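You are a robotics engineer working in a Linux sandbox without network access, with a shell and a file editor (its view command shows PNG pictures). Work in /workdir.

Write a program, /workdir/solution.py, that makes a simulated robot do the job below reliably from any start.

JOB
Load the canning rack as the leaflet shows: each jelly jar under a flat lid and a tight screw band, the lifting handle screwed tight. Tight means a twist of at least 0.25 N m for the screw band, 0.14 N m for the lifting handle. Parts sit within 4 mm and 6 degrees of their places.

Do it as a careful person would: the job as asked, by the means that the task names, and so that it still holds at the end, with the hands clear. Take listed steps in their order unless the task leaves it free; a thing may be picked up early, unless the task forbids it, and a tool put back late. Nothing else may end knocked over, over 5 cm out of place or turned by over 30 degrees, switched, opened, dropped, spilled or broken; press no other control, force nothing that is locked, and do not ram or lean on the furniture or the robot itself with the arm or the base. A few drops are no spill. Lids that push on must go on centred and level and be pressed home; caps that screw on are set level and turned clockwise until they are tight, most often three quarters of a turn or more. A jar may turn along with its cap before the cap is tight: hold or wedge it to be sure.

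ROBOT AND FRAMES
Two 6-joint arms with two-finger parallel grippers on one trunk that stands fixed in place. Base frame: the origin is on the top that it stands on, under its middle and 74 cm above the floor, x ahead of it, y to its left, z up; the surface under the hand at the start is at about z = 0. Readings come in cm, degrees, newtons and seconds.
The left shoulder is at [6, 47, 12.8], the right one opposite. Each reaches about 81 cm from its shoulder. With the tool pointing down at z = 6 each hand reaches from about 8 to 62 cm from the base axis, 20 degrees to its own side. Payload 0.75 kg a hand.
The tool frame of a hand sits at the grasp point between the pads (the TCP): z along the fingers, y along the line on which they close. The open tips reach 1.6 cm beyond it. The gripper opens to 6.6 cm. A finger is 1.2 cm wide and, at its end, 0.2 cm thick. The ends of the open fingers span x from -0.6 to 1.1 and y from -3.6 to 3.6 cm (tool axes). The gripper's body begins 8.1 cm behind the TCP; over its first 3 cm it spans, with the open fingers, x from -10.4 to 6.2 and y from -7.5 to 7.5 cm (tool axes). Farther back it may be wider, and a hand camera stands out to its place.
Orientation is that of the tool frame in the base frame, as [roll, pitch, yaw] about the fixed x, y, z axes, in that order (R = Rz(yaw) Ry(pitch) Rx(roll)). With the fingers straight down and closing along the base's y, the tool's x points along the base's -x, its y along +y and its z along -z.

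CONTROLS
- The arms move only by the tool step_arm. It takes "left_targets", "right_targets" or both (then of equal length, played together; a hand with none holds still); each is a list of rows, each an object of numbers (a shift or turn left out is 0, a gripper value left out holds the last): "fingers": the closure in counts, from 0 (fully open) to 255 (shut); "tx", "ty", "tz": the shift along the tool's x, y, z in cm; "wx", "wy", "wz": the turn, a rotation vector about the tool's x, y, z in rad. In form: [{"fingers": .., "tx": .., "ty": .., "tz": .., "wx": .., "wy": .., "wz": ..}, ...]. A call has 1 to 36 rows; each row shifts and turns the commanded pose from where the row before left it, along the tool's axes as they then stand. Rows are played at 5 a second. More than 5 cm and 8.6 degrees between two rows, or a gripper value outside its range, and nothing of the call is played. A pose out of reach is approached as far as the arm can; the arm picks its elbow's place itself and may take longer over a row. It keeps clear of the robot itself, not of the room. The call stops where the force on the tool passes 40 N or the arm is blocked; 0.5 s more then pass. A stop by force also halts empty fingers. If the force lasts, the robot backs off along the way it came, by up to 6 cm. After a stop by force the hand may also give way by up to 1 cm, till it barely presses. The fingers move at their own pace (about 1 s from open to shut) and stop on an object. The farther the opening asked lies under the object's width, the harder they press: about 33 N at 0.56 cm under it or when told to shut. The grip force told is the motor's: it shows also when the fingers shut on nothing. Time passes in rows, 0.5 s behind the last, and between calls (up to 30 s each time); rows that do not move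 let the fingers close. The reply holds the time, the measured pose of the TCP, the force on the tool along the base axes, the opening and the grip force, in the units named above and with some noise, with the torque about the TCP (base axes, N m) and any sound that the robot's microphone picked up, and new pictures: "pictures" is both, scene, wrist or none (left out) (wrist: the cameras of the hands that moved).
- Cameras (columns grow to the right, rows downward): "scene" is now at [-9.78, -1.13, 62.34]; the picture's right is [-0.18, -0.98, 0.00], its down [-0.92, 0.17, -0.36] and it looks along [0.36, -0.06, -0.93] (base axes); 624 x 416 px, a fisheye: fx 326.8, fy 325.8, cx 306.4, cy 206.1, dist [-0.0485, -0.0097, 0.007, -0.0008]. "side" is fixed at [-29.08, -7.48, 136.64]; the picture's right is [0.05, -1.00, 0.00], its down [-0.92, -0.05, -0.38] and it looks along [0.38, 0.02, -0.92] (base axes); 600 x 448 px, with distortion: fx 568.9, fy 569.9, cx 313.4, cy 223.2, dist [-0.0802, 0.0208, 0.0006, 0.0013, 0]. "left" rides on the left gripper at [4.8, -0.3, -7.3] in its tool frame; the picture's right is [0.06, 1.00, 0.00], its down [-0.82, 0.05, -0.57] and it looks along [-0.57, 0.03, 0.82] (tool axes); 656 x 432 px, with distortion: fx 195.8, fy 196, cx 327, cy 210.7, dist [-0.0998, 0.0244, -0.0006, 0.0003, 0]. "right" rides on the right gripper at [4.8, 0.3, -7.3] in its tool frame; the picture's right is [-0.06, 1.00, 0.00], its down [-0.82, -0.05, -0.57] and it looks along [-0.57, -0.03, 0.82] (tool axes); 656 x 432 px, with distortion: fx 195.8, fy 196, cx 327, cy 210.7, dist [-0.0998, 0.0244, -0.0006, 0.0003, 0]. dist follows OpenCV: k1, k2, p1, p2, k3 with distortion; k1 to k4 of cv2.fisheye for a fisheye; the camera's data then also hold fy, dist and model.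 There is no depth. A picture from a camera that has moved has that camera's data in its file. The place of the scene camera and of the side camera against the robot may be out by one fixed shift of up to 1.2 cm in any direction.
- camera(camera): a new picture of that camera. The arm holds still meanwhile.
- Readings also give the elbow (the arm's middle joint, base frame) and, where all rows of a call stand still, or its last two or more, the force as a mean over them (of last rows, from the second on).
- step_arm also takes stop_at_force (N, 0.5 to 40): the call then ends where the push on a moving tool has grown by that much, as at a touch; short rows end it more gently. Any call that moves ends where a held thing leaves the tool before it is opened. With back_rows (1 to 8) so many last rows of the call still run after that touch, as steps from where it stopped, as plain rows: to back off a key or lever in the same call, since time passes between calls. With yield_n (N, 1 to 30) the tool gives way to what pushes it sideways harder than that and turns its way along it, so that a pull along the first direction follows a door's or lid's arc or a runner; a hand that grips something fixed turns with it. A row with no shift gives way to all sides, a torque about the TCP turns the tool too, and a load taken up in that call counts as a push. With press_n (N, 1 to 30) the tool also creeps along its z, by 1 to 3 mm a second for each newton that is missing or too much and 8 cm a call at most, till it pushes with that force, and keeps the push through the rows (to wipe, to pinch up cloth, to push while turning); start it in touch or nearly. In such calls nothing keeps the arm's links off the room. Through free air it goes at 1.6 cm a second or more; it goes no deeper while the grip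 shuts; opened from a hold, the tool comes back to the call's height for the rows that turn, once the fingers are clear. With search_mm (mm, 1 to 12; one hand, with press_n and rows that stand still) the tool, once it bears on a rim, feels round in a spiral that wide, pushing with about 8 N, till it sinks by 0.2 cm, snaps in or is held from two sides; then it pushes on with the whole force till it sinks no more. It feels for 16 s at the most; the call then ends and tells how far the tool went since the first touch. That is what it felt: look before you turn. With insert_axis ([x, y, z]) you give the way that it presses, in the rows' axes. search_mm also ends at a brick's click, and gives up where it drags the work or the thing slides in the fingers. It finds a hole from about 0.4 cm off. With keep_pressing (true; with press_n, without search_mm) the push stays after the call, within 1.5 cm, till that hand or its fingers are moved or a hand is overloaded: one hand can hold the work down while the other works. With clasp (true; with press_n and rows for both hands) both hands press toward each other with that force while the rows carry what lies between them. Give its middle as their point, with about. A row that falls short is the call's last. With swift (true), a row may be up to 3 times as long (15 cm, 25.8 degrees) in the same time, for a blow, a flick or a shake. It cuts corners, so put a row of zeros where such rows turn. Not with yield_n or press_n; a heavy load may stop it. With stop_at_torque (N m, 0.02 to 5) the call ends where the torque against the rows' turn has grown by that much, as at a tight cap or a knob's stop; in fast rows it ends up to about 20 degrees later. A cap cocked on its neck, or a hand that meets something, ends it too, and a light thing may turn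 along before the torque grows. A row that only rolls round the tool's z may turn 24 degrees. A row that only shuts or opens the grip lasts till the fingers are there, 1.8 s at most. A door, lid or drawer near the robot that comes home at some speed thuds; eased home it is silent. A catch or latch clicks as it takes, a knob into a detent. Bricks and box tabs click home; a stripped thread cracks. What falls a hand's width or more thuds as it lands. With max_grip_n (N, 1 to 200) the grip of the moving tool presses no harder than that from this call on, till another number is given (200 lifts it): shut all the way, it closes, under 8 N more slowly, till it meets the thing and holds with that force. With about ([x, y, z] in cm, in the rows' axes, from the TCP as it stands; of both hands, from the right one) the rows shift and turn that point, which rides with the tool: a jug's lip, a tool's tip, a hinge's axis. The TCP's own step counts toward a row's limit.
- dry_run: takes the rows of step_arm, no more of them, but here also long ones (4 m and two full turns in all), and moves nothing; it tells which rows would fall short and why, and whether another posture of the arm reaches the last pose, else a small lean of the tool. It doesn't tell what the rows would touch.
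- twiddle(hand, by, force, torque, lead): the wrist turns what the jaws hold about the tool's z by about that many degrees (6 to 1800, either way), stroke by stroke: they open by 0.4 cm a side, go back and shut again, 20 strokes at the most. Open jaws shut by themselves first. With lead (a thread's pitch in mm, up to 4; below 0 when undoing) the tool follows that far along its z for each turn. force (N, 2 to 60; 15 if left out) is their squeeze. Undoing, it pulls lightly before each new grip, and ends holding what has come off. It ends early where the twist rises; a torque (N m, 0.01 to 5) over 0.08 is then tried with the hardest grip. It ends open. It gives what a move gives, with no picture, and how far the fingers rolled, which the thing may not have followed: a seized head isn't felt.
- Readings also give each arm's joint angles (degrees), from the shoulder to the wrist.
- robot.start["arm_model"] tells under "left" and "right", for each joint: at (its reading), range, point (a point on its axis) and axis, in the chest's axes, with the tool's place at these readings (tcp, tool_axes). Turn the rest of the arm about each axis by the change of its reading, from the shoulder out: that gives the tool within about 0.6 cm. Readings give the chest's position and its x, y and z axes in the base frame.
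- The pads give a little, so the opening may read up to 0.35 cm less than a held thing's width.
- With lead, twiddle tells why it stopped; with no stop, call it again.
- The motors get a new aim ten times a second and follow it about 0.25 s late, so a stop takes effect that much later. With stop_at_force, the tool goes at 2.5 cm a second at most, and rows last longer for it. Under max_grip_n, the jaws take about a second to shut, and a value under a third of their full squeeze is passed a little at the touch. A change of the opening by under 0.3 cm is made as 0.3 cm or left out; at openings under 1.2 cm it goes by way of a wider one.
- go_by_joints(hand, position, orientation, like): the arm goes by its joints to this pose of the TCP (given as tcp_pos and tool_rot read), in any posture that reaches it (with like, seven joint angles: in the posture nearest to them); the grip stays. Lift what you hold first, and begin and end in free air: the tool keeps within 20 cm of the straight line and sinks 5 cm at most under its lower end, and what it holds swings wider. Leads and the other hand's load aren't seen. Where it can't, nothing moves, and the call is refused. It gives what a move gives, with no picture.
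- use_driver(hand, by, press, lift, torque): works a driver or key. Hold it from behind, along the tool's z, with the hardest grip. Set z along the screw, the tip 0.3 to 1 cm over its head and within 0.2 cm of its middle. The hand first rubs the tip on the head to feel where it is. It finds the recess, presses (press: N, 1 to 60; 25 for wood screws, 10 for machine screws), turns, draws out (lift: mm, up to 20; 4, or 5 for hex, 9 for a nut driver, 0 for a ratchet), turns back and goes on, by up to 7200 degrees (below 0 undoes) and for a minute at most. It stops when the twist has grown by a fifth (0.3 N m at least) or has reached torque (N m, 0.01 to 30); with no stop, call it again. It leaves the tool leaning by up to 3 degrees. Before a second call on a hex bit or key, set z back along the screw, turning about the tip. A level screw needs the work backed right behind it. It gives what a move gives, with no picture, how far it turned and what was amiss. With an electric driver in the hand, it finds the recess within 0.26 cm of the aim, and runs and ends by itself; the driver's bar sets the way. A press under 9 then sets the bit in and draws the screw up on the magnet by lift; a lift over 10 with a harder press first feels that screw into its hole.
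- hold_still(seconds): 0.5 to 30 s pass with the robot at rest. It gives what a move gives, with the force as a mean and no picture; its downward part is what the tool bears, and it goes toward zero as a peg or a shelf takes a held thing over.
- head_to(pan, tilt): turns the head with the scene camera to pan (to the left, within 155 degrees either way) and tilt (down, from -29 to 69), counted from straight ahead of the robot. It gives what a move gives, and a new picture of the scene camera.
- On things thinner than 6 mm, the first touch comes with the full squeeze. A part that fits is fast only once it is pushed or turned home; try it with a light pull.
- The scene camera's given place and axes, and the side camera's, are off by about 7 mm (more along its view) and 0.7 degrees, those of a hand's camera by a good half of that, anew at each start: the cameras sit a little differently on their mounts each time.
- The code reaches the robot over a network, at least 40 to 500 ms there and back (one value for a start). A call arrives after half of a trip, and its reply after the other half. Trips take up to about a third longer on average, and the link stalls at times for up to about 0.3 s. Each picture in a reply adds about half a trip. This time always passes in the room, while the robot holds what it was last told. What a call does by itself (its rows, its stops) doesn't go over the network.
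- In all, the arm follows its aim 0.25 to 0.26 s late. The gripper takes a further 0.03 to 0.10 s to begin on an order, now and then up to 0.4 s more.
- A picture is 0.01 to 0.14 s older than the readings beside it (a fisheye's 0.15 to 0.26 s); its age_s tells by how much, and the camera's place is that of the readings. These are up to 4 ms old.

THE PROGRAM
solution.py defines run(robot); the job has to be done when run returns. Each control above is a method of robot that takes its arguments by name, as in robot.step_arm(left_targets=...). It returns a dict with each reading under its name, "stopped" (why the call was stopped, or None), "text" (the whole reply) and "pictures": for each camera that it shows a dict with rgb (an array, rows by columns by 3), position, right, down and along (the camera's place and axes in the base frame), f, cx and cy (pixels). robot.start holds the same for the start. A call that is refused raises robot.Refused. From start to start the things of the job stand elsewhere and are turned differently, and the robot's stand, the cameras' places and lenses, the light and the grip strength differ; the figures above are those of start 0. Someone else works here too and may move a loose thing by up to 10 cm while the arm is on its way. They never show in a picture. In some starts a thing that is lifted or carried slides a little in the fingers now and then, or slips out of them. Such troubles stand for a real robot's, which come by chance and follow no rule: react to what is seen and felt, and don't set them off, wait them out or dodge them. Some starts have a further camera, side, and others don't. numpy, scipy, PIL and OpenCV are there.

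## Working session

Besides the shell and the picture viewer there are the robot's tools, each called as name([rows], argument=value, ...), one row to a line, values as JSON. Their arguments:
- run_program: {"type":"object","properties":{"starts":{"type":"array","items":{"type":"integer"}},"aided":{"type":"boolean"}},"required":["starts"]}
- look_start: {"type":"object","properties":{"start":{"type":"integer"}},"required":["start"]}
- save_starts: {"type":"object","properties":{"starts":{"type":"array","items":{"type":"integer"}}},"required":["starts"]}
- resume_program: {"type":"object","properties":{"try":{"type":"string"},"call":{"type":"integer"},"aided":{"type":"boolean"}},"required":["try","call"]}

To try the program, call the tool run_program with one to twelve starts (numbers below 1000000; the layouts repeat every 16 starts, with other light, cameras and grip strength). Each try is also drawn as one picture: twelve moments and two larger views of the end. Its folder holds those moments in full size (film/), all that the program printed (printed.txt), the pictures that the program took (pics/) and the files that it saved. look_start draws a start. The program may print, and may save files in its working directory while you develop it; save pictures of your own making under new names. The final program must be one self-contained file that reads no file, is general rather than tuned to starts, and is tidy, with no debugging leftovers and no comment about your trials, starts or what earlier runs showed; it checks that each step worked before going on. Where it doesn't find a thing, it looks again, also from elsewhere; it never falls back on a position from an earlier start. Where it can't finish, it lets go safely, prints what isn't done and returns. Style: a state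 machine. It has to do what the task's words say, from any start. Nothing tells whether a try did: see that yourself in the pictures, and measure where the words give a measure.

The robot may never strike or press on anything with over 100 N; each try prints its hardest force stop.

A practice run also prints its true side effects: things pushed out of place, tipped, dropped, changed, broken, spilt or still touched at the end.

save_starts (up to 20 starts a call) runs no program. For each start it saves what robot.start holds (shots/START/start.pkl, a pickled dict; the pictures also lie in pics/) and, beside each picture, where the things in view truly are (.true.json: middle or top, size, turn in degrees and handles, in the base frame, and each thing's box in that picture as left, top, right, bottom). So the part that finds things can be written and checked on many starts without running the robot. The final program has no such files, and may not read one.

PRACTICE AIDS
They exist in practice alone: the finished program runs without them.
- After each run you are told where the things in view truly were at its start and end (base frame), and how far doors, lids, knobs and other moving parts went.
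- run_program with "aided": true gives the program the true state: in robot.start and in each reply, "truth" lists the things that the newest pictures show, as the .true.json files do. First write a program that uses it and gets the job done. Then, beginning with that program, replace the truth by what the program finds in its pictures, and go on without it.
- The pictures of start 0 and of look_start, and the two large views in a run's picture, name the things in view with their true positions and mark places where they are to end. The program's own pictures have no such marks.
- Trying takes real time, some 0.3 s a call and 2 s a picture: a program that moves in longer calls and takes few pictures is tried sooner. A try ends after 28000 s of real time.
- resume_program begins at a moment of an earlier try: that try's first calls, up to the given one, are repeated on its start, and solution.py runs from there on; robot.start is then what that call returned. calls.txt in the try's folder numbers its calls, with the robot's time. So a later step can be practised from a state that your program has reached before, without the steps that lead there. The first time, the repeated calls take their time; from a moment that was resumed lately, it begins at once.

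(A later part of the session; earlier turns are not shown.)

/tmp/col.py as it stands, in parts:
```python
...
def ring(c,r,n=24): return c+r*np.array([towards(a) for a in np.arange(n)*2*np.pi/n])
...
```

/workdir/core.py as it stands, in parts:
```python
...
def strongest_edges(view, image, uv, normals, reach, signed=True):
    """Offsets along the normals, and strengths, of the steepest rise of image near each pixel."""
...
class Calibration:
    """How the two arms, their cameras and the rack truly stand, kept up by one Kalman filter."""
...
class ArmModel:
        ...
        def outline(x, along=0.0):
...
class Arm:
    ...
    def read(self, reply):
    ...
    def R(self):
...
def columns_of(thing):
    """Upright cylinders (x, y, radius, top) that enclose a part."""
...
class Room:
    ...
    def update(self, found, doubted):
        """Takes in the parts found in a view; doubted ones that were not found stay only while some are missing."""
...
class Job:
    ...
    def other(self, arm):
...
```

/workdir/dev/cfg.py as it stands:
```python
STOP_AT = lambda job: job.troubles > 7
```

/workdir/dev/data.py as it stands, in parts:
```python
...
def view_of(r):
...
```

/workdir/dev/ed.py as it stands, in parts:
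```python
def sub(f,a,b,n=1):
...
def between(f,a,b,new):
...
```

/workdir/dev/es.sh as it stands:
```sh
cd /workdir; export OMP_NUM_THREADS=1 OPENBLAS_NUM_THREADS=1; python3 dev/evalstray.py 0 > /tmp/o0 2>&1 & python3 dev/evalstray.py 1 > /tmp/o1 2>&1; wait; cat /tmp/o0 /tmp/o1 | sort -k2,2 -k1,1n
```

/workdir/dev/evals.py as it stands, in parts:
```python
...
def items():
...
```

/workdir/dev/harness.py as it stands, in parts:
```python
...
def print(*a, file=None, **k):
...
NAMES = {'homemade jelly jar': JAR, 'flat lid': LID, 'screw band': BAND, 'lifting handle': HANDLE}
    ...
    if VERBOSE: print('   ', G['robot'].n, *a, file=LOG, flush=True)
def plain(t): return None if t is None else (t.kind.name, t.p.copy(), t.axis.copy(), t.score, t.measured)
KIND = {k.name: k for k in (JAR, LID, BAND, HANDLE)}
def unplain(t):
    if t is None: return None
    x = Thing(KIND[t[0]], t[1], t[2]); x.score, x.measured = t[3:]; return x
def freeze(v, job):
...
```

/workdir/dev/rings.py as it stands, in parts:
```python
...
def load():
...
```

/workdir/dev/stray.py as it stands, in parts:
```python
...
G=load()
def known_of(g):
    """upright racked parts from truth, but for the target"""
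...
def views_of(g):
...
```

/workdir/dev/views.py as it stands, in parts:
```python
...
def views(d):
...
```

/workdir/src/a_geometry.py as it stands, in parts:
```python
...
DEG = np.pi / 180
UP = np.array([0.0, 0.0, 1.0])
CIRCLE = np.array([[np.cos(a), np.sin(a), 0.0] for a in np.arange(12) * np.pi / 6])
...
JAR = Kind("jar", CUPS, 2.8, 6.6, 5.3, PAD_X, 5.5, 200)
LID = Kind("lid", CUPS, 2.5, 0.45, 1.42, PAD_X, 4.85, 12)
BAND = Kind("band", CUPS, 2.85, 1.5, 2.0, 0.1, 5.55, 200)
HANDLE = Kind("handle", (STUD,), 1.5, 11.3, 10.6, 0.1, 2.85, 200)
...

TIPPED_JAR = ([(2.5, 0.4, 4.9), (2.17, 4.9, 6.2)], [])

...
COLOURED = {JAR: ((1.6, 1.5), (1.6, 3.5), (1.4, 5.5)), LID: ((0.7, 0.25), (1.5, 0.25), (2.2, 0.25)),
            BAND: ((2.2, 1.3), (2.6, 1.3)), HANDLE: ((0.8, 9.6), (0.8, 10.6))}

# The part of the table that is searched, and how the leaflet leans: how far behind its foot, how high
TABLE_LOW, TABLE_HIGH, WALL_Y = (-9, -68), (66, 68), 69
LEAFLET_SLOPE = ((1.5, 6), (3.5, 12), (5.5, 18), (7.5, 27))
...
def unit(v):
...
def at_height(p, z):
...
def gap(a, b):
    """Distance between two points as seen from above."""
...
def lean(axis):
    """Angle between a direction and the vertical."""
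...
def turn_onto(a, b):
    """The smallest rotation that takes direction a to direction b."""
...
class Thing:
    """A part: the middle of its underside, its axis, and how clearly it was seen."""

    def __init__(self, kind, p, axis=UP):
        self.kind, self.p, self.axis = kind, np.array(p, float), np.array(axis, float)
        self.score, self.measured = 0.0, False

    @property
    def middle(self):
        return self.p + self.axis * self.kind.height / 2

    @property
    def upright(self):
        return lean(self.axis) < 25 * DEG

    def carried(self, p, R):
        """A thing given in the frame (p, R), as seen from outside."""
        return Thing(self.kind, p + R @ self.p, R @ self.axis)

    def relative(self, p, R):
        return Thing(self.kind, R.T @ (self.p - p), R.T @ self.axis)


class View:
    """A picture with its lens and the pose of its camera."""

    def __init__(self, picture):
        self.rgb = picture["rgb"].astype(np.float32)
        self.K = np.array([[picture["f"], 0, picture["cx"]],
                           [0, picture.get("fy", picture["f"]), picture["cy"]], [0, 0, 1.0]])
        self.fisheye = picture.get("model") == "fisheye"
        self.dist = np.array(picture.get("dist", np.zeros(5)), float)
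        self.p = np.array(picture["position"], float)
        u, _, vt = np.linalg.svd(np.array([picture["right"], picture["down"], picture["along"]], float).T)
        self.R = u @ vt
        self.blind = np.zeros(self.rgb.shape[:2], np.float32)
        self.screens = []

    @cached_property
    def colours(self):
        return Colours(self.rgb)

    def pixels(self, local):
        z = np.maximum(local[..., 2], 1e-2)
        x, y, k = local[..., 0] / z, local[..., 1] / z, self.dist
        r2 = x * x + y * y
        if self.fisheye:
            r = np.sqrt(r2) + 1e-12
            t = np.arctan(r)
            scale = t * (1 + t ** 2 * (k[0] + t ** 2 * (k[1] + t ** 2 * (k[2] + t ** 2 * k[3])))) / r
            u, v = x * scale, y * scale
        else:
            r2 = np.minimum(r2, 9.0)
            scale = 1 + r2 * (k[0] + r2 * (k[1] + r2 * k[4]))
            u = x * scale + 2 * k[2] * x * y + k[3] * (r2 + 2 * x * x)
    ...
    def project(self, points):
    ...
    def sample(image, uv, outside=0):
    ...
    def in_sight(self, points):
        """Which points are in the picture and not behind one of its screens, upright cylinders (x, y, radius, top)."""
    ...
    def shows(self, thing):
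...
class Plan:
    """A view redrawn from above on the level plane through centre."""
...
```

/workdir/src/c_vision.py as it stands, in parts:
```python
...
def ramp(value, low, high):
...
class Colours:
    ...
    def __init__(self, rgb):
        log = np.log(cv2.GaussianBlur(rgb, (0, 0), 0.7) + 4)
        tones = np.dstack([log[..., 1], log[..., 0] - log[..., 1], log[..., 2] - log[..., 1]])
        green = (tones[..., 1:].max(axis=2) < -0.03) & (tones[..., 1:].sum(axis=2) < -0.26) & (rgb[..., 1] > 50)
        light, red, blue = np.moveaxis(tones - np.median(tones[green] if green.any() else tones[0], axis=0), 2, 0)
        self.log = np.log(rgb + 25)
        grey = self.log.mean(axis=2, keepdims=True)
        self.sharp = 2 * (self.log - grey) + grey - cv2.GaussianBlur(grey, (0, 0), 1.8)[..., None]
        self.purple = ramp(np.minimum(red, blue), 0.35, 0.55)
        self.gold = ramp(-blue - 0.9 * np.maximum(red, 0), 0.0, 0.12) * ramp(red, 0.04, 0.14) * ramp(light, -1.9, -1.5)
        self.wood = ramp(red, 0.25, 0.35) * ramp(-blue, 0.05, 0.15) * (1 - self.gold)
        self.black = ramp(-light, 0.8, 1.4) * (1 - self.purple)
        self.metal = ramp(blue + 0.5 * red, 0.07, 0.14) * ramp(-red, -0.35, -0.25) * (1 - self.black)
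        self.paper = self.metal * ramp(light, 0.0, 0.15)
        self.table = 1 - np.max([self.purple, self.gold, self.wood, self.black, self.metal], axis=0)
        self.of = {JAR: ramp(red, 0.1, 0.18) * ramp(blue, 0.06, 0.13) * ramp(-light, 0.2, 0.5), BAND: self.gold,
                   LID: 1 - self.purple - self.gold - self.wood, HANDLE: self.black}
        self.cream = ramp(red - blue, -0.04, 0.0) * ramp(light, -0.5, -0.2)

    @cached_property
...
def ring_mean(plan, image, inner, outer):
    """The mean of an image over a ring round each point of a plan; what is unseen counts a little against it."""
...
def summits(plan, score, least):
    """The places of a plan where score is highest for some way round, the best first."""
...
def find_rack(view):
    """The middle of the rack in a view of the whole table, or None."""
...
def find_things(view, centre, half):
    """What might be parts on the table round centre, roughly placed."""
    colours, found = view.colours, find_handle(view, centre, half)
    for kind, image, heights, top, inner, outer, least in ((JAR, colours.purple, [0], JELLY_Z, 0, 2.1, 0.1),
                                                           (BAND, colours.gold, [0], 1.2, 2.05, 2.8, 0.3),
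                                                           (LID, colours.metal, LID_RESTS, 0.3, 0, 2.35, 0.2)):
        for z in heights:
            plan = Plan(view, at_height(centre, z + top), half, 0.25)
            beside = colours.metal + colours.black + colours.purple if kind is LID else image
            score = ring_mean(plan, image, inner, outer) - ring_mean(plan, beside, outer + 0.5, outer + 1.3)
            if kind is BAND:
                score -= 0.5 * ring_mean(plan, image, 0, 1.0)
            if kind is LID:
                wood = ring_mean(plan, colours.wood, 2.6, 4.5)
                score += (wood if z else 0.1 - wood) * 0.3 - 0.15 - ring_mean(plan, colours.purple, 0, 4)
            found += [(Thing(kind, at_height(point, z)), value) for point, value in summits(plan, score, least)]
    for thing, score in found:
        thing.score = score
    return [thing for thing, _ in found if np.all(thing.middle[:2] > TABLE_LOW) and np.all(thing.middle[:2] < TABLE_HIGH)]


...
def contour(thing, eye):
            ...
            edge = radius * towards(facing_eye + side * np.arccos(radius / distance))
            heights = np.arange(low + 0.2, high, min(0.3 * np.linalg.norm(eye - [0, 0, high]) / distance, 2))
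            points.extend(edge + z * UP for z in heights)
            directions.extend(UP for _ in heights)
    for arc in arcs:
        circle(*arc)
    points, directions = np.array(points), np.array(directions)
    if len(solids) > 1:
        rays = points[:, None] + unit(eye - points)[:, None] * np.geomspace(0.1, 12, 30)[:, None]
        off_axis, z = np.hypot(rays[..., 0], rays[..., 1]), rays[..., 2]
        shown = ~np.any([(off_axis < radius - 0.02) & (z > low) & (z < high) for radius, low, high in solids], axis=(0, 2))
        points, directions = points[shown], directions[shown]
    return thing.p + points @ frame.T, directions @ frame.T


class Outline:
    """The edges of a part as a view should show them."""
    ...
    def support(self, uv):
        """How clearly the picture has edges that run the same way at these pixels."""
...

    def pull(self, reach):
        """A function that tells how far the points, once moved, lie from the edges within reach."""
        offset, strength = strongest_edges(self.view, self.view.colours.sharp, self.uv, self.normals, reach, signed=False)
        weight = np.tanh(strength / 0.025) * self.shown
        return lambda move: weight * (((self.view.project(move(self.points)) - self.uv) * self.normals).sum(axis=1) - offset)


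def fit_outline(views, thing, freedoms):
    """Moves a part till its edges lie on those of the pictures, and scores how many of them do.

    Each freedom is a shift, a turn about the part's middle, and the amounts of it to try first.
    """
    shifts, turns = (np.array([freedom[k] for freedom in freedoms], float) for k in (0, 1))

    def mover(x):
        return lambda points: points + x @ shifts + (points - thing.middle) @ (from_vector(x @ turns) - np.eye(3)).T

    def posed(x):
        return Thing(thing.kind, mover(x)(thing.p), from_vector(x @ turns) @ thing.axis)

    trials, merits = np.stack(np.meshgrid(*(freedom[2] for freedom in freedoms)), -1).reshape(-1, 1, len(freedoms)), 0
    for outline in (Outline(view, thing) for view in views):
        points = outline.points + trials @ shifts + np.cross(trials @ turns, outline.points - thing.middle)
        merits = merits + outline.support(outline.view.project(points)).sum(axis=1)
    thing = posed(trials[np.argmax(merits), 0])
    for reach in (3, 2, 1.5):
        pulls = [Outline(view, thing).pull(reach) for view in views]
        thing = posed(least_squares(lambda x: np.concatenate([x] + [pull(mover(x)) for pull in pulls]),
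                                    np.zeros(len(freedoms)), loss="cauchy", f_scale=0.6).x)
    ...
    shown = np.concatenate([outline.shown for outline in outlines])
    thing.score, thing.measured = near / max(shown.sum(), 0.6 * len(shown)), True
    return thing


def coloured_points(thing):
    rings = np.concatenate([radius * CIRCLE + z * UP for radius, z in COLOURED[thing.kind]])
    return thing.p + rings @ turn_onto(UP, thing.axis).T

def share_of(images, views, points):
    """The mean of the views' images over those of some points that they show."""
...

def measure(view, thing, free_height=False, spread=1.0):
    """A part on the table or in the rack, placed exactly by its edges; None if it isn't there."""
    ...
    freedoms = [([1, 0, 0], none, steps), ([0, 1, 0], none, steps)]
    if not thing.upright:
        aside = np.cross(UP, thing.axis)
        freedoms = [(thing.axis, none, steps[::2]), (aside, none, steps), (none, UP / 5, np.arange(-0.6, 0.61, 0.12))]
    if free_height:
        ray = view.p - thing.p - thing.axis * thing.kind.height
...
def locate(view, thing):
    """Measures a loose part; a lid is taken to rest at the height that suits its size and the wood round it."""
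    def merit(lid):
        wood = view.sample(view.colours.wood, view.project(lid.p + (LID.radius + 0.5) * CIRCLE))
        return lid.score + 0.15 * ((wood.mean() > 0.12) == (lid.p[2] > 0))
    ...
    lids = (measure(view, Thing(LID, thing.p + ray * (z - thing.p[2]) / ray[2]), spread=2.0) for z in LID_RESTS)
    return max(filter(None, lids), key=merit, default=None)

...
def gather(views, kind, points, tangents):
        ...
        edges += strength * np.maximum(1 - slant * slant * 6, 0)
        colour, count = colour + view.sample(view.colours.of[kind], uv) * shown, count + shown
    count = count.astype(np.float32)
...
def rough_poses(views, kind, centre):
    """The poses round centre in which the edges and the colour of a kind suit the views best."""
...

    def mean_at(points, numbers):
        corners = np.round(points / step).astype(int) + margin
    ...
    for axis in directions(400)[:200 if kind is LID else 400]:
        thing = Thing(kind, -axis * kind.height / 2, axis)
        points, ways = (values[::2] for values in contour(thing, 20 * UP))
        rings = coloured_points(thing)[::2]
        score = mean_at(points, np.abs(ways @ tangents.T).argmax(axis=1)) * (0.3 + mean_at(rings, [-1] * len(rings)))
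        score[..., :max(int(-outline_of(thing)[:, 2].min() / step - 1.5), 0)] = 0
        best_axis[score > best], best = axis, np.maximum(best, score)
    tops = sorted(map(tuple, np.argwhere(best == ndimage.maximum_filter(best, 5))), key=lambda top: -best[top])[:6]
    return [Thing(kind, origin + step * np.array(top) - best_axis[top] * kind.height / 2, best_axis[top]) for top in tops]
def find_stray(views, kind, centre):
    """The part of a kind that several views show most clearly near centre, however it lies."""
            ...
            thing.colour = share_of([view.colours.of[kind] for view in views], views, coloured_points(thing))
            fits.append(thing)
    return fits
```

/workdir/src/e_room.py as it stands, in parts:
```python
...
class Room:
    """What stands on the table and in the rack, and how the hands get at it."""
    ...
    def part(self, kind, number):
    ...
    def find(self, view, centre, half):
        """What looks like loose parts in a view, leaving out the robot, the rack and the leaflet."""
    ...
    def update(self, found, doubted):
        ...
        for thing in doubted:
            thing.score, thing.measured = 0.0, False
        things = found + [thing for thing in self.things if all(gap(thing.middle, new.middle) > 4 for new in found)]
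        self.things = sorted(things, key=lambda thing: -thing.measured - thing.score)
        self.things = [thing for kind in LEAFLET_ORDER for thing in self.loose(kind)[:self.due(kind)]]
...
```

View /tmp/m.png

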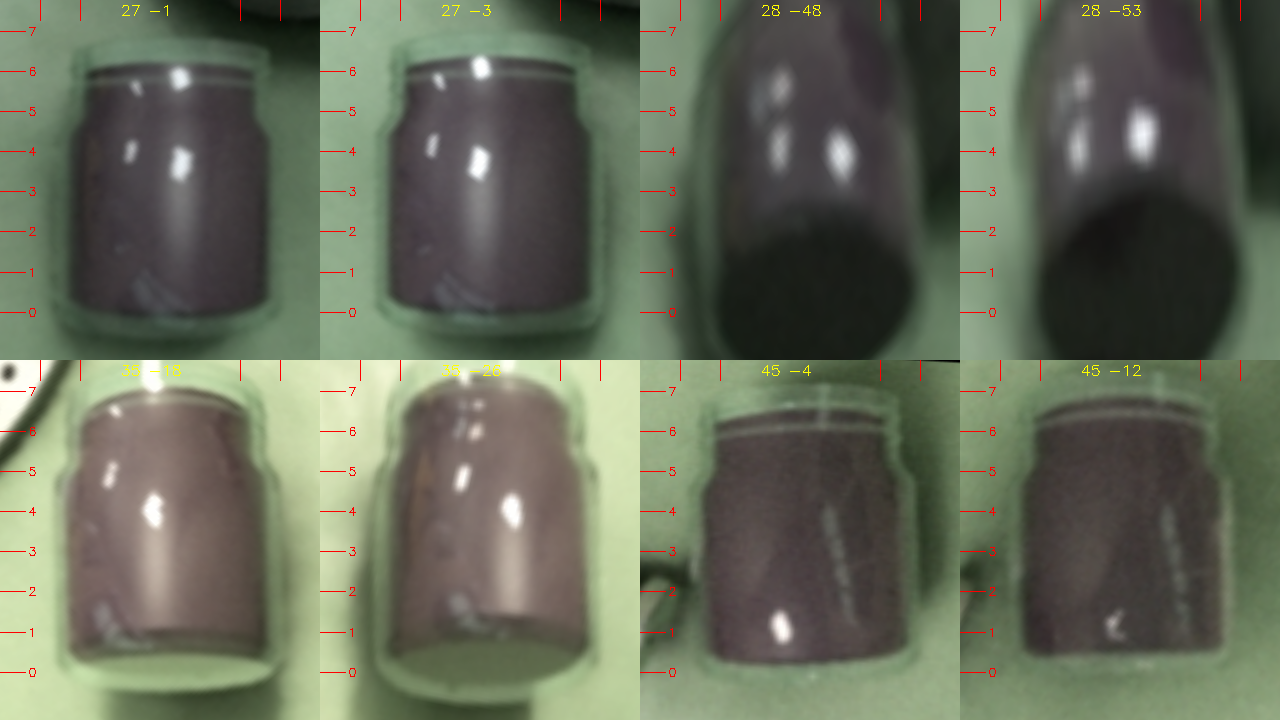

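```bash
cd /workdir; cat > /tmp/e.py <<'E'
exec(open('/workdir/dev/ed.py').read())
sub('src/a_geometry.py','TIPPED_JAR = ([(2.5, 0.4, 4.9), (2.17, 4.9, 6.2)], [])','TIPPED_JAR = ([(2.47, 0.35, 4.6), (2.08, 4.6, 6.1)], [])')
sub('src/c_vision.py','''        rays = points[:, None] + unit(eye - points)[:, None] * np.geomspace(0.1, 12, 30)[:, None]
''','''        rays = points[:, None] + unit(eye - points)[:, None] * np.outer([1, -1], np.geomspace(0.1, 12, 30)).reshape(-1, 1)
''')
sub('src/c_vision.py','''    def pull(self, reach):''','''    def closeness(self):
        """For each point, how exactly it lies on an edge."""
        offset = strongest_edges(self.view, self.view.colours.sharp, self.uv, self.normals, 3, signed=False)[0]
        return self.support(self.uv[None] + self.normals * offset[:, None])[0] * np.exp(-(offset / 1.0) ** 2)

    def pull(self, reach):''')
sub('src/c_vision.py','''    @cached_property
    def slopes(self):''','''    @cached_property
    def plain(self):
        """Where no small dark spot, like a hole of the rack, is near."""
        grey = cv2.GaussianBlur(self.log[..., 1], (0, 0), 1.6)
        xx, xy, yy = (cv2.Sobel(grey, -1, *order, scale=1 / 4) for order in ((2, 0), (1, 1), (0, 2)))
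        return 1 - cv2.dilate(ramp(xx + yy - np.hypot(xx - yy, 2 * xy), 0.03, 0.06), np.ones((9, 9)))

    @cached_property
    def slopes(self):''')
sub('src/c_vision.py','''            fits.append(thing)''','''            outlines = [Outline(view, thing) for view in views]
            shown = np.concatenate([outline.shown for outline in outlines])
            thing.sharp = sum(outline.closeness().sum() for outline in outlines) / max(shown.sum(), 0.6 * len(shown))
            thing.plain = share_of([view.colours.plain for view in views], views, coloured_points(thing))
            thing.cream = share_of([view.colours.cream for view in views], views, coloured_points(thing)[:24])
            hole = thing.p + (1.7 * CIRCLE + 1.45 * UP) @ turn_onto(UP, thing.axis).T
            thing.hole = share_of([view.colours.gold for view in views], views, hole)
            fits.append(thing)''')
E
python3 /tmp/e.py; ./build.sh dev/harness.py dev/cfg.py
cat > dev/evalstray.py <<'E'
exec(open('/workdir/dev/stray.py').read())
res={}
ids=[int(a) for a in sys.argv[2:]] or range(int(sys.argv[1]),len(G),2)
for i in ids:
    g=G[i]; t=g['target']; c=np.array(t['centre']); vs=views_of(g)
    for v in vs: v.screens=[col for k in known_of(g) for col in columns_of(k) if gap(col,c)<16]
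    centre=g['point'] if gap(g['point'],c)<6 else c+[2,-1,0]
    res[i]=[{k:v for k,v in vars(f).items() if k!='kind'} for f in find_stray(vs,g['kind'],centre)]
pickle.dump(res,open('/tmp/res%s.pkl'%sys.argv[1],'wb'))
E
cat > dev/esr.py <<'E'
exec(open('/workdir/dev/stray.py').read())
res={**pickle.load(open('/tmp/res0.pkl','rb')),**pickle.load(open('/tmp/res1.pkl','rb'))}
def things(i):
    out=[]
    for d in res[i]: f=Thing(G[i]['kind'],d['p'],d['axis']); vars(f).update(d); out.append(f)
    return out
def real(i,f):
    T=[t for t in G[i]['truth'] if NAMES[t['name']] is f.kind]; t=min(T,key=lambda t:np.linalg.norm(f.middle-t['centre']))
    return np.linalg.norm(f.middle-t['centre'])<1.5
if len(sys.argv)>1:
  for kind in [KIND[a] for a in sys.argv[1:]]:
    for i,g in enumerate(G):
        if g['kind'] is not kind: continue
        c=np.array(g['target']['centre']); F=sorted(things(i),key=lambda f:-f.sharp*(0.3+f.colour)); near=[f for f in F if np.linalg.norm(f.middle-c)<1.5]
        d=lambda f:'t%3.0f dz%5.2f sc %.2f sh %.2f co %.2f'%(lean(f.axis)/DEG,f.middle[2]-c[2],f.score,f.sharp,f.colour)+(' ho %.2f'%f.hole if kind is BAND else ' pl %.2f cr %.2f'%(f.plain,f.cream) if kind is LID else '')
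        if not near: print(i,'none'); continue
        f=near[0]; flip=[o for o in near if o.axis@f.axis<0][:1] if kind is not LID else []; false=[o for o in F if not real(i,o)][:1]
        print('%2d T%3d'%(i,g['target']['tilt']),d(f),*['|flip '+d(o) for o in flip],*['|false '+d(o)[13:] for o in false])
E
bash dev/es.sh; python3 dev/esr.py jar handle band lid
```

```text
2158 solution.py
 7 T  0 t  1 dz-0.07 sc 1.00 sh 0.69 co 0.76 |flip t178 dz-0.81 sc 0.97 sh 0.46 co 0.69 |false sc 0.51 sh 0.21 co 0.72
 8 T 92 t 89 dz-0.11 sc 0.81 sh 0.34 co 0.68 |flip t 89 dz-0.13 sc 0.67 sh 0.28 co 0.59 |false sc 0.45 sh 0.19 co 0.60
27 T 92 t 99 dz-0.04 sc 0.84 sh 0.43 co 0.87 |flip t 79 dz-0.04 sc 0.74 sh 0.38 co 0.76 |false sc 0.61 sh 0.26 co 0.23
28 T 92 t 95 dz-0.09 sc 0.90 sh 0.56 co 0.70 |flip t 80 dz 0.04 sc 0.82 sh 0.35 co 0.49 |false sc 0.65 sh 0.35 co 0.56
29 T 92 t 92 dz 0.09 sc 0.44 sh 0.23 co 0.84 |false sc 0.41 sh 0.22 co 0.81
35 T 92 t 95 dz 0.02 sc 0.87 sh 0.41 co 0.79 |flip t 81 dz-0.01 sc 0.79 sh 0.42 co 0.67 |false sc 0.48 sh 0.20 co 0.44
45 T 90 t 88 dz-0.21 sc 0.88 sh 0.55 co 0.89 |flip t 81 dz-0.30 sc 0.74 sh 0.37 co 0.78 |false sc 0.62 sh 0.40 co 0.00
46 T 92 t 22 dz 0.03 sc 0.60 sh 0.36 co 0.53 |flip t146 dz 0.22 sc 0.58 sh 0.29 co 0.47 |false sc 0.48 sh 0.25 co 0.61
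17 T 95 t 95 dz 0.11 sc 0.74 sh 0.28 co 0.62 |flip t 83 dz 0.16 sc 0.67 sh 0.27 co 0.01 |false sc 0.53 sh 0.19 co 0.54
44 T 90 t 88 dz-0.22 sc 0.81 sh 0.48 co 0.83 |flip t 83 dz 0.02 sc 0.69 sh 0.39 co 0.04 |false sc 0.51 sh 0.29 co 0.75
55 T 90 t 91 dz-0.09 sc 0.84 sh 0.46 co 0.85 |flip t 84 dz-0.05 sc 0.65 sh 0.33 co 0.14 |false sc 0.43 sh 0.19 co 0.79
 3 T180 t173 dz-0.20 sc 1.00 sh 0.57 co 0.93 ho 0.00 |flip t 10 dz-0.44 sc 0.99 sh 0.45 co 0.90 ho 0.31 |false sc 0.46 sh 0.19 co 0.00 ho 0.00
 4 T170 t165 dz-0.20 sc 0.99 sh 0.52 co 0.68 ho 0.01 |flip t  5 dz-0.72 sc 0.97 sh 0.47 co 0.70 ho 0.32 |false sc 0.35 sh 0.20 co 0.00 ho 0.00
 5 T  0 t  1 dz-0.06 sc 0.97 sh 0.58 co 0.76 ho 0.05 |flip t164 dz 0.58 sc 0.93 sh 0.39 co 0.74 ho 0.01 |false sc 0.31 sh 0.18 co 0.00 ho 0.00
 6 T  0 t  1 dz-0.02 sc 1.00 sh 0.81 co 0.65 ho 0.15 |flip t178 dz-0.03 sc 0.94 sh 0.56 co 0.68 ho 0.21 |false sc 0.54 sh 0.29 co 0.01 ho 0.00
13 T  0 t  3 dz-0.07 sc 1.00 sh 0.64 co 0.68 ho 0.15 |flip t173 dz-0.04 sc 0.96 sh 0.50 co 0.60 ho 0.21 |false sc 0.54 sh 0.33 co 0.01 ho 0.00
14 T180 t169 dz-0.49 sc 0.99 sh 0.52 co 0.68 ho 0.00 |flip t 13 dz-0.62 sc 0.99 sh 0.47 co 0.77 ho 0.06 |false sc 0.31 sh 0.14 co 0.38 ho 0.67
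15 T137 t135 dz-0.15 sc 0.94 sh 0.44 co 0.98 ho 0.42 |flip t 46 dz-0.14 sc 0.84 sh 0.34 co 0.82 ho 0.70 |false sc 0.61 sh 0.24 co 0.16 ho 0.00
16 T180 t176 dz 0.10 sc 1.00 sh 0.51 co 0.93 ho 0.01 |flip t 12 dz-0.69 sc 1.00 sh 0.41 co 0.92 ho 0.24 |false sc 0.54 sh 0.28 co 0.01 ho 0.01
20 T  0 t  1 dz-0.07 sc 0.98 sh 0.63 co 0.77 ho 0.04 |flip t159 dz 0.53 sc 0.92 sh 0.40 co 0.65 ho 0.05 |false sc 0.32 sh 0.19 co 0.00 ho 0.00
21 T180 t175 dz-0.15 sc 1.00 sh 0.60 co 0.99 ho 0.00 |flip t  8 dz-0.40 sc 0.98 sh 0.45 co 0.93 ho 0.32 |false sc 0.42 sh 0.18 co 0.04 ho 0.10
22 T  0 t  1 dz-0.16 sc 1.00 sh 0.77 co 0.79 ho 0.09 |flip t176 dz-0.09 sc 0.97 sh 0.54 co 0.68 ho 0.26 |false sc 0.58 sh 0.31 co 0.05 ho 0.00
34 T  0 t  2 dz-0.12 sc 1.00 sh 0.74 co 0.74 ho 0.08 |flip t174 dz-0.02 sc 0.97 sh 0.55 co 0.64 ho 0.19 |false sc 0.48 sh 0.22 co 0.01 ho 0.07
40 T 90 t 89 dz 0.05 sc 0.85 sh 0.38 co 0.79 ho 0.83 |flip t 91 dz 0.05 sc 0.79 sh 0.37 co 0.73 ho 0.78 |false sc 0.32 sh 0.13 co 0.79 ho 0.52
41 T180 t176 dz-0.09 sc 1.00 sh 0.51 co 0.76 ho 0.00 |flip t 10 dz-0.37 sc 0.98 sh 0.43 co 0.77 ho 0.28 |false sc 0.38 sh 0.17 co 0.00 ho 0.00
42 T174 t171 dz-0.24 sc 1.00 sh 0.56 co 0.99 ho 0.02 |flip t 17 dz-0.66 sc 0.99 sh 0.48 co 0.98 ho 0.24 |false sc 0.50 sh 0.22 co 0.15 ho 0.09
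43 T  0 t  0 dz 0.02 sc 1.00 sh 0.87 co 0.90 ho 0.05 |flip t179 dz-0.01 sc 0.97 sh 0.61 co 0.74 ho 0.23 |false sc 0.24 sh 0.20 co 0.03 ho 0.00
51 T161 t155 dz-0.31 sc 0.98 sh 0.53 co 0.92 ho 0.13 |flip t 20 dz-0.52 sc 0.95 sh 0.44 co 0.91 ho 0.40 |false sc 0.43 sh 0.17 co 0.28 ho 0.05
52 T 36 t 37 dz-0.18 sc 0.99 sh 0.62 co 0.91 ho 0.28 |flip t143 dz-0.15 sc 0.86 sh 0.47 co 0.73 ho 0.36 |false sc 0.45 sh 0.17 co 0.71 ho 0.44
53 T  0 t  1 dz-0.09 sc 1.00 sh 0.72 co 0.71 ho 0.09 |flip t173 dz 0.06 sc 0.95 sh 0.49 co 0.62 ho 0.23 |false sc 0.32 sh 0.18 co 0.00 ho 0.00
54 T174 t171 dz-0.23 sc 0.99 sh 0.50 co 0.74 ho 0.01 |flip t  9 dz-0.66 sc 0.98 sh 0.44 co 0.78 ho 0.23 |false sc 0.50 sh 0.27 co 0.09 ho 0.06
 0 T  0 t  2 dz 0.07 sc 0.89 sh 0.61 co 1.00 pl 0.91 cr 0.01 |false sc 0.70 sh 0.37 co 1.00 pl 0.84 cr 0.00
 1 T 13 t 12 dz 0.10 sc 0.96 sh 0.82 co 1.00 pl 0.95 cr 0.13 |false sc 0.74 sh 0.40 co 1.00 pl 0.84 cr 0.03
 2 T  0 t  3 dz 0.13 sc 0.96 sh 0.76 co 1.00 pl 0.99 cr 0.01 |false sc 0.68 sh 0.29 co 1.00 pl 0.92 cr 0.05
 9 T 47 t 48 dz 0.14 sc 0.79 sh 0.39 co 1.00 pl 0.92 cr 0.33 |false sc 0.80 sh 0.37 co 1.00 pl 0.30 cr 0.00
10 T  0 t  1 dz 0.27 sc 0.96 sh 0.64 co 1.00 pl 0.99 cr 0.12 |false sc 0.68 sh 0.35 co 1.00 pl 0.50 cr 0.00
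11 T  0 t 10 dz 0.04 sc 0.81 sh 0.44 co 1.00 pl 0.99 cr 0.01 |false sc 0.61 sh 0.31 co 1.00 pl 0.94 cr 0.27
12 T180 t  1 dz-0.02 sc 0.95 sh 0.74 co 1.00 pl 1.00 cr 0.65 |false sc 0.67 sh 0.36 co 1.00 pl 0.80 cr 0.05
18 T  0 t  7 dz 0.03 sc 0.94 sh 0.60 co 1.00 pl 0.99 cr 0.06 |false sc 0.64 sh 0.30 co 1.00 pl 0.87 cr 0.10
19 T  0 t  2 dz 0.11 sc 0.94 sh 0.54 co 1.00 pl 0.99 cr 0.11 |false sc 0.98 sh 0.45 co 0.79 pl 0.82 cr 0.45
23 T 48 t 45 dz-0.11 sc 0.81 sh 0.47 co 1.00 pl 0.91 cr 0.12 |false sc 0.57 sh 0.35 co 1.00 pl 0.95 cr 0.19
24 T 12 t 10 dz 0.11 sc 1.00 sh 0.83 co 1.00 pl 1.00 cr 0.02 |false sc 0.58 sh 0.44 co 0.99 pl 1.00 cr 0.66
25 T  0 t  2 dz 0.08 sc 0.99 sh 0.76 co 1.00 pl 1.00 cr 0.02 |false sc 0.59 sh 0.34 co 0.95 pl 0.99 cr 0.66
26 T 10 t  8 dz 0.17 sc 0.99 sh 0.76 co 1.00 pl 0.99 cr 0.01 |false sc 0.96 sh 0.44 co 0.75 pl 0.92 cr 0.53
30 T180 t  1 dz-0.14 sc 0.97 sh 0.76 co 1.00 pl 1.00 cr 1.00 |false sc 0.66 sh 0.41 co 1.00 pl 1.00 cr 0.57
31 T  9 t  7 dz 0.08 sc 0.97 sh 0.71 co 1.00 pl 0.98 cr 0.00 |false sc 0.53 sh 0.36 co 0.88 pl 1.00 cr 0.76
32 T  0 t  1 dz 0.15 sc 0.97 sh 0.61 co 1.00 pl 0.98 cr 0.01 |false sc 0.69 sh 0.38 co 1.00 pl 0.53 cr 0.00
33 T 13 t 15 dz 0.04 sc 0.93 sh 0.62 co 1.00 pl 0.96 cr 0.00 |false sc 0.67 sh 0.33 co 1.00 pl 0.87 cr 0.07
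36 T  4 t  4 dz 0.07 sc 0.97 sh 0.89 co 1.00 pl 0.99 cr 0.09 |false sc 0.73 sh 0.43 co 0.97 pl 0.68 cr 0.14
37 T  0 t  1 dz 0.17 sc 1.00 sh 0.90 co 1.00 pl 0.96 cr 0.11 |false sc 0.60 sh 0.42 co 0.85 pl 1.00 cr 0.61
38 T180 t  2 dz-0.18 sc 0.96 sh 0.82 co 1.00 pl 0.99 cr 0.64 |false sc 0.65 sh 0.33 co 1.00 pl 0.76 cr 0.00
39 T 11 t 11 dz 0.09 sc 0.97 sh 0.85 co 1.00 pl 0.97 cr 0.10 |false sc 0.57 sh 0.29 co 0.90 pl 0.96 cr 0.38
47 T137 t 42 dz-0.27 sc 0.83 sh 0.42 co 1.00 pl 0.86 cr 0.93 |false sc 0.63 sh 0.36 co 1.00 pl 0.65 cr 0.02
48 T 16 t 15 dz 0.13 sc 0.94 sh 0.61 co 1.00 pl 0.97 cr 0.39 |false sc 0.59 sh 0.35 co 0.93 pl 1.00 cr 0.64
49 T 12 t 10 dz 0.09 sc 0.99 sh 0.77 co 1.00 pl 0.99 cr 0.02 |false sc 0.55 sh 0.37 co 1.00 pl 1.00 cr 0.64
50 T 11 t  8 dz 0.11 sc 0.94 sh 0.62 co 1.00 pl 0.96 cr 0.26 |false sc 0.58 sh 0.40 co 0.84 pl 1.00 cr 0.79
```

```bash
cd /workdir
cat > /tmp/a.py <<'E'
sys_argv=None
import sys; sys.argv=sys.argv[:1]
exec(open('/workdir/dev/esr.py').read())
rows=[]
for i,g in enumerate(G):
    if g['kind'] is not LID: continue
    vs=views_of(g); done=[]
    for v in vs: v.screens=[col for k in known_of(g) if k.kind is not LID for col in columns_of(k)]
    logs=[np.log(cv2.GaussianBlur(v.rgb,(0,0),0.7)+4) for v in vs]
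    for f in sorted(things(i),key=lambda f:-f.sharp):
        if not real(i,f) or any(gap(f.p,o.p)<2 for o in done) or f.score<0.75: continue
        done.append(f); T=min([t for t in g['truth'] if NAMES[t['name']] is LID],key=lambda t:np.linalg.norm(f.middle-t['centre']))
        fr=turn_onto(UP,f.axis).T; ring=lambda r:f.p+(r*CIRCLE+0.3*UP)@fr
        warm=[(l[...,0]-l[...,2]) for l in logs]
        w=[share_of(warm,vs,ring(r)) for r in (0.6,1.2,1.75,2.3)]
        sd=[]
        for v,l in zip(vs,logs):
            pts=np.r_[ring(0.5),ring(1.1),ring(1.7)]; ok=v.in_sight(pts)
            if ok.sum()>20: sd.append(v.sample(l[...,1].copy(),v.project(pts))[ok].std())
        rows.append((T['tilt']>90,w[2]-w[3],'%2d T%3d w %s  d %.3f sd %.3f %.3f cr %.2f'%(i,T['tilt'],np.array(w),w[2]-w[3],np.median(sd),np.max(sd),f.cream)))
rows.sort()
for r in rows[:3]+rows[-16:]: print(r[2])
print(len(rows), sorted(float(r[2].split('sd ')[1].split()[0]) for r in rows if not r[0])[:8])
E
python3 /tmp/a.py
```

```text
26 T  0 w [0.05 0.05 0.05 0.1 ]  d -0.049 sd 0.098 0.208 cr 0.00
48 T  0 w [0.04 0.04 0.04 0.08]  d -0.036 sd 0.121 0.241 cr 0.00
25 T  0 w [0.04 0.05 0.05 0.09]  d -0.035 sd 0.107 0.189 cr 0.02
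 2 T 13 w [0.1  0.09 0.08 0.08]  d 0.001 sd 0.099 0.154 cr 0.14
 1 T 13 w [0.1  0.09 0.09 0.09]  d 0.001 sd 0.112 0.146 cr 0.13
10 T  0 w [0.09 0.1  0.1  0.1 ]  d 0.001 sd 0.136 0.208 cr 0.12
12 T  0 w [0.09 0.1  0.1  0.1 ]  d 0.001 sd 0.116 0.215 cr 0.11
11 T 47 w [0.16 0.17 0.17 0.17]  d 0.002 sd 0.142 0.225 cr 0.22
 0 T  0 w [0.08 0.09 0.09 0.09]  d 0.002 sd 0.169 0.220 cr 0.01
 2 T  0 w [0.07 0.07 0.07 0.07]  d 0.004 sd 0.238 0.287 cr 0.00
 0 T  0 w [0.11 0.1  0.1  0.1 ]  d 0.006 sd 0.091 0.272 cr 0.00
23 T 48 w [0.09 0.09 0.09 0.08]  d 0.006 sd 0.272 0.355 cr 0.12
 9 T 47 w [0.19 0.19 0.19 0.18]  d 0.014 sd 0.169 0.191 cr 0.33
12 T 47 w [0.2  0.21 0.2  0.18]  d 0.020 sd 0.145 0.165 cr 0.59
10 T 47 w [0.19 0.2  0.2  0.18]  d 0.021 sd 0.152 0.165 cr 0.48
38 T180 w [0.05 0.06 0.06 0.02]  d 0.038 sd 0.017 0.025 cr 0.64
47 T137 w [0.2  0.19 0.2  0.16]  d 0.042 sd 0.214 0.269 cr 0.93
12 T180 w [0.18 0.18 0.18 0.11]  d 0.069 sd 0.041 0.064 cr 0.65
30 T180 w [ 0.08  0.08  0.07 -0.05]  d 0.127 sd 0.072 0.085 cr 1.00
38 [0.077, 0.077, 0.079, 0.091, 0.092, 0.098, 0.099, 0.104]
```

```bash
cd /workdir; cat > /tmp/e.py <<'E'
exec(open('/workdir/dev/ed.py').read())
sub('src/c_vision.py','''        self.cream = ramp(red - blue, -0.04, 0.0) * ramp(light, -0.5, -0.2)
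''','')
between('src/c_vision.py','def coloured_points(thing)','def measure(view','''def rings_on(thing, rings):
    """Points on rings (radius, height) round the axis of a part."""
    return thing.p + np.concatenate([radius * CIRCLE + z * UP for radius, z in rings]) @ turn_onto(UP, thing.axis).T


def mean_at(points, views, image_of):
    """The mean of an image of each view's colours over those of some points that the view shows."""
    shown = [view.sample(image_of(view.colours), view.project(points))[view.in_sight(points)] for view in views]
    return np.concatenate(shown).sum() / max(sum(map(len, shown)), 6)


def colour_share(views, thing):
    return mean_at(rings_on(thing, COLOURED[thing.kind]), views, lambda colours: colours.of[thing.kind])


def confirmed(view, thing):
    """The fitted part if enough of its edges are there and, for a lid or a band, its colour; else None."""
    coloured = thing.kind in (JAR, HANDLE) or colour_share([view], thing) > LEAST_COLOUR[thing.kind]
    return thing if thing.score > 0.6 and coloured else None


''')
sub('src/c_vision.py','''    if not thing.upright:
        aside = np.cross(UP, thing.axis)
        freedoms = [(thing.axis, none, steps[::2]), (aside, none, steps), (none, UP / 5, np.arange(-0.6, 0.61, 0.12))]
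''','')
sub('src/c_vision.py','thing.score, thing.measured = near / max(shown.sum(), 0.6 * len(shown)), True','thing.score, thing.looks = near / max(shown.sum(), 0.6 * len(shown)), len(views)')
sub('src/c_vision.py','''    def mean_at(points, numbers):''','''    def summed(points, numbers):''')
sub('src/c_vision.py','''        rings = coloured_points(thing)[::2]
        score = mean_at(points, np.abs(ways @ tangents.T).argmax(axis=1)) * (0.3 + mean_at(rings, [-1] * len(rings)))''','''        rings = rings_on(thing, COLOURED[kind])[::2]
        score = summed(points, np.abs(ways @ tangents.T).argmax(axis=1)) * (0.3 + summed(rings, [-1] * len(rings)))''')
sub('src/c_vision.py','''        colour, count = colour + view.sample(view.colours.of[kind], uv) * shown, count + shown''','''        image = view.colours.of[kind] * (view.colours.plain if kind is LID else 1)
        colour, count = colour + view.sample(image, uv) * shown, count + shown''')
between('src/c_vision.py','    tops = sorted(map(tuple',None,'''    tops = []
    for top in sorted(np.argwhere(best == ndimage.maximum_filter(best, 5)), key=lambda top: -best[tuple(top)])[:40]:
        if sum(np.linalg.norm(top - other) * step < 3 for other in tops) < 2:
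            tops.append(top)
    return [posed_at(kind, origin + step * top, best_axis[tuple(top)]) for top in tops[:8]]


def shows_underside(views, lid):
    """Whether a lid shows its underside, which is evenly lit, and cream within a rim of metal."""
    disc, rim = (mean_at(rings_on(lid, [(radius, 0.3)]), views, lambda colours: colours.warmth) for radius in (1.75, 2.3))
    points = rings_on(lid, [(radius, 0.3) for radius in (0.5, 1.1, 1.7)])
    lights = [view.sample(view.colours.light, view.project(points))[view.in_sight(points)] for view in views]
    return disc - rim - 0.6 * np.median([light.std() for light in lights if len(light) > 15] or [1]) > -0.023


def merit(views, thing):
    """How well a fitted part explains the views; this also tells its two ends apart."""
    outlines = [Outline(view, thing) for view in views]
    closeness = sum(outline.closeness().sum() for outline in outlines) / max(sum(outline.shown.sum() for outline in outlines), 1)
    hole = mean_at(rings_on(thing, [(1.7, 1.45)]), views, lambda colours: colours.gold) if thing.kind is BAND else 0
    return closeness + 0.3 * (thing.score + colour_share(views, thing) - hole)


def find_anyhow(views, kind, centre, leniency):
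    """The parts of a kind that several views show near centre, however they lie."""
    fits, none = [], np.zeros(3)
    for guess in rough_poses(views, kind, centre):
        ways = turn_onto(UP, guess.axis).T
        freedoms = [(way, none, [-0.2, 0, 0.2]) for way in ways] + [(none, way / 3, [-0.3, 0, 0.3]) for way in ways[:2]]
        fits += [fit_outline(views, thing, freedoms) for thing in [guess] + [guess.flipped()] * (kind is not LID)]
    found = []
    for thing in sorted(fits, key=lambda thing: -merit(views, thing)):
        plain = kind is not LID or mean_at(rings_on(thing, COLOURED[LID]), views, lambda colours: colours.plain) > 0.75
        clear = thing.score > LEAST_EDGES[kind] - leniency and colour_share(views, thing) > LEAST_COLOUR[kind] and plain
        if clear and all(np.linalg.norm(thing.middle - other.middle) > 3 for other in found):
            found.append(thing.flipped() if kind is LID and shows_underside(views, thing) else thing)
    return found
''')
sub('src/c_vision.py','''        thing = Thing(kind, -axis * kind.height / 2, axis)
''','''        thing = posed_at(kind, np.zeros(3), axis)
''')
sub('src/c_vision.py','''        self.purple = ramp(''','''        self.light, self.warmth = np.ascontiguousarray(light), red - blue
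        self.purple = ramp(''')
sub('src/c_vision.py','''    def merit(lid):
        wood''','''    def suits(lid):
        wood''')
sub('src/c_vision.py','max(filter(None, lids), key=merit, default=None)','max(filter(None, lids), key=suits, default=None)')
sub('src/c_vision.py','''            found += [(Thing(kind, at_height(point, z)), value) for point, value in summits(plan, score, least)]
''','''            found += [(Thing(kind, at_height(point, z)), value) for point, value in summits(plan, score, least)]
    plan = Plan(view, at_height(centre, JAR.radius), half, 0.25)
    tipped = ring_mean(plan, colours.of[JAR], 0, 2.4) - 2 * ring_mean(plan, colours.of[JAR], 4.8, 5.6)
    found += [(Thing(JAR, at_height(point, 0)), 0.2 * value) for point, value in summits(plan, tipped, 0.2)]
''')
sub('src/a_geometry.py','''    """A part: the middle of its underside, its axis, and how clearly it was seen."""''','''    """A part: the middle of its underside, its axis, how clearly it was seen and in how many close views."""''')
sub('src/a_geometry.py','self.score, self.measured = 0.0, False','self.score, self.looks = 0.0, 0')
sub('src/a_geometry.py','''        return Thing(self.kind, R.T @ (self.p - p), R.T @ self.axis)
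''','''        return Thing(self.kind, R.T @ (self.p - p), R.T @ self.axis)

    def flipped(self):
        thing = posed_at(self.kind, self.middle, -self.axis)
        thing.score, thing.looks = self.score, self.looks
        return thing


def posed_at(kind, middle, axis):
    return Thing(kind, middle - axis * kind.height / 2, axis)
''')
sub('src/a_geometry.py','''            BAND: ((2.2, 1.3), (2.6, 1.3)), HANDLE: ((0.8, 9.6), (0.8, 10.6))}
''','''            BAND: ((2.2, 1.3), (2.6, 1.3)), HANDLE: ((0.8, 9.6), (0.8, 10.6))}
LEAST_COLOUR = {JAR: 0.55, LID: 0.88, BAND: 0.4, HANDLE: 0.45}
LEAST_EDGES = {JAR: 0.7, LID: 0.76, BAND: 0.72, HANDLE: 0.63}
''')
sub('src/e_room.py','thing.score, thing.measured = 0.0, False','thing.score, thing.looks = 0.0, 0')
sub('src/e_room.py','-thing.measured - thing.score','-bool(thing.looks) - thing.score')
E
python3 /tmp/e.py; sed -i 's/t\.measured/t.looks/; s/x\.measured/x.looks/' dev/harness.py; ./build.sh dev/harness.py dev/cfg.py
cat > /tmp/a.py <<'E'
exec(open('/workdir/dev/stray.py').read())
class A:
    def __init__(s,y): s.shoulder=np.array([6,y,12.8]); s.load=None
for i,g in enumerate(G):
    cal=Calibration(); cal.x=g['x']; room=Room(cal,[A(47),A(-47)]); room.scenery=g['scenery']
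    v=view_of(g['scene']); rk=find_rack(v)
    if rk is not None and gap(rk,cal.rack)<4: v.p+=cal.rack-rk
    c=np.array(g['target']['centre'])
    if gap(c,cal.rack)<10.5: continue
    found=sorted([t for t in room.find(v,np.add(TABLE_HIGH, TABLE_LOW) / 2, np.subtract(TABLE_HIGH, TABLE_LOW) / 2 + 4) if t.kind is g['kind']],key=lambda t:-t.score)
    T=[t for t in g['truth']+(g['scene']['truth'] or []) if t['name'] in NAMES]
    hit=[t for t in found if gap(t.middle,c)<3.5]; false=[t for t in found if all(gap(t.middle,x['centre'])>3.5 for x in T)]; oth=[t for t in found if t not in false and all(gap(t.middle,x['centre'])>3.5 for x in T if NAMES[x['name']] is t.kind)]
    print(i,g['kind'].name,'T%d r%.0f'%(g['target']['tilt'],gap(c,cal.rack)),'hit',['%.2f/%.1f'%(t.score,gap(t.middle,c)) for t in hit[:2]],'false',np.array([t.score for t in false[:4]]),'other',np.array([t.score for t in oth[:3]]))
E
python3 /tmp/a.py | tr -d "'"
```

```text
2189 solution.py
1 lid T13 r12 hit [0.42/1.4, 0.37/0.8] false [] other []
2 lid T0 r14 hit [0.80/1.1, 0.76/0.4] false [] other []
3 band T180 r19 hit [0.78/0.5] false [] other []
4 band T170 r11 hit [0.71/0.4] false [] other []
6 band T0 r46 hit [0.79/0.9] false [] other []
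7 jar T0 r33 hit [0.70/1.3, 0.18/1.5] false [0.06] other []
8 jar T92 r22 hit [0.16/0.8] false [0.06 0.05] other []
12 lid T180 r14 hit [0.81/0.6, 0.79/1.2] false [] other [0.28 0.24 0.22]
13 band T0 r21 hit [0.86/0.8] false [] other []
14 band T180 r34 hit [0.60/1.9] false [] other []
15 band T137 r11 hit [0.63/0.8] false [] other []
16 band T180 r53 hit [0.69/1.7] false [] other []
18 lid T0 r13 hit [0.80/0.7, 0.76/1.6] false [0.2] other []
19 lid T0 r13 hit [0.74/0.2, 0.69/0.4] false [0.3  0.21] other []
21 band T180 r36 hit [0.77/1.9] false [] other []
22 band T0 r20 hit [0.85/1.0] false [] other []
24 lid T12 r23 hit [0.90/0.7, 0.68/0.2] false [0.21 0.21] other []
25 lid T0 r34 hit [0.93/0.5, 0.64/0.8] false [] other []
26 lid T10 r43 hit [0.84/0.7, 0.70/0.5] false [] other []
27 jar T92 r19 hit [0.18/1.6] false [0.18 0.13 0.07 0.05] other []
28 jar T92 r19 hit [0.18/1.0] false [0.05 0.04 0.04] other []
29 jar T92 r30 hit [0.20/0.8] false [0.06] other []
30 lid T180 r15 hit [0.80/1.0, 0.78/0.4] false [0.64] other [0.34 0.31 0.3 ]
31 lid T9 r18 hit [0.83/0.6, 0.73/1.6] false [0.58] other [0.33 0.31 0.3 ]
33 lid T13 r11 hit [0.81/1.2, 0.78/0.4] false [] other [0.35 0.32 0.29]
34 band T0 r20 hit [0.87/0.9] false [] other []
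35 jar T92 r17 hit [0.19/0.8] false [0.1] other []
36 lid T4 r17 hit [0.78/1.0, 0.78/0.6] false [] other []
37 lid T0 r30 hit [0.71/0.3, 0.52/1.0] false [] other []
38 lid T180 r18 hit [0.79/0.3, 0.74/0.8] false [] other []
39 lid T11 r38 hit [0.88/0.1, 0.62/1.6] false [] other []
41 band T180 r26 hit [0.80/0.1] false [] other []
42 band T174 r14 hit [0.53/0.2] false [] other []
43 band T0 r53 hit [0.82/0.6] false [] other []
44 handle T90 r27 hit [0.82/0.5] false [0.44 0.42 0.36 0.33] other []
45 jar T90 r28 hit [0.19/0.7] false [] other []
46 jar T92 r24 hit [0.19/1.1] false [] other []
48 lid T16 r22 hit [0.65/1.1, 0.51/0.5] false [] other []
49 lid T12 r28 hit [0.85/1.0, 0.61/0.5] false [0.28 0.26 0.21] other []
50 lid T11 r41 hit [0.79/1.3, 0.63/0.9] false [0.22] other []
51 band T161 r18 hit [0.67/0.4] false [] other []
53 band T0 r34 hit [0.83/1.2] false [] other []
54 band T174 r44 hit [0.68/0.7] false [] other []
55 handle T90 r24 hit [0.47/1.3] false [0.59 0.55 0.41 0.37] other []
```

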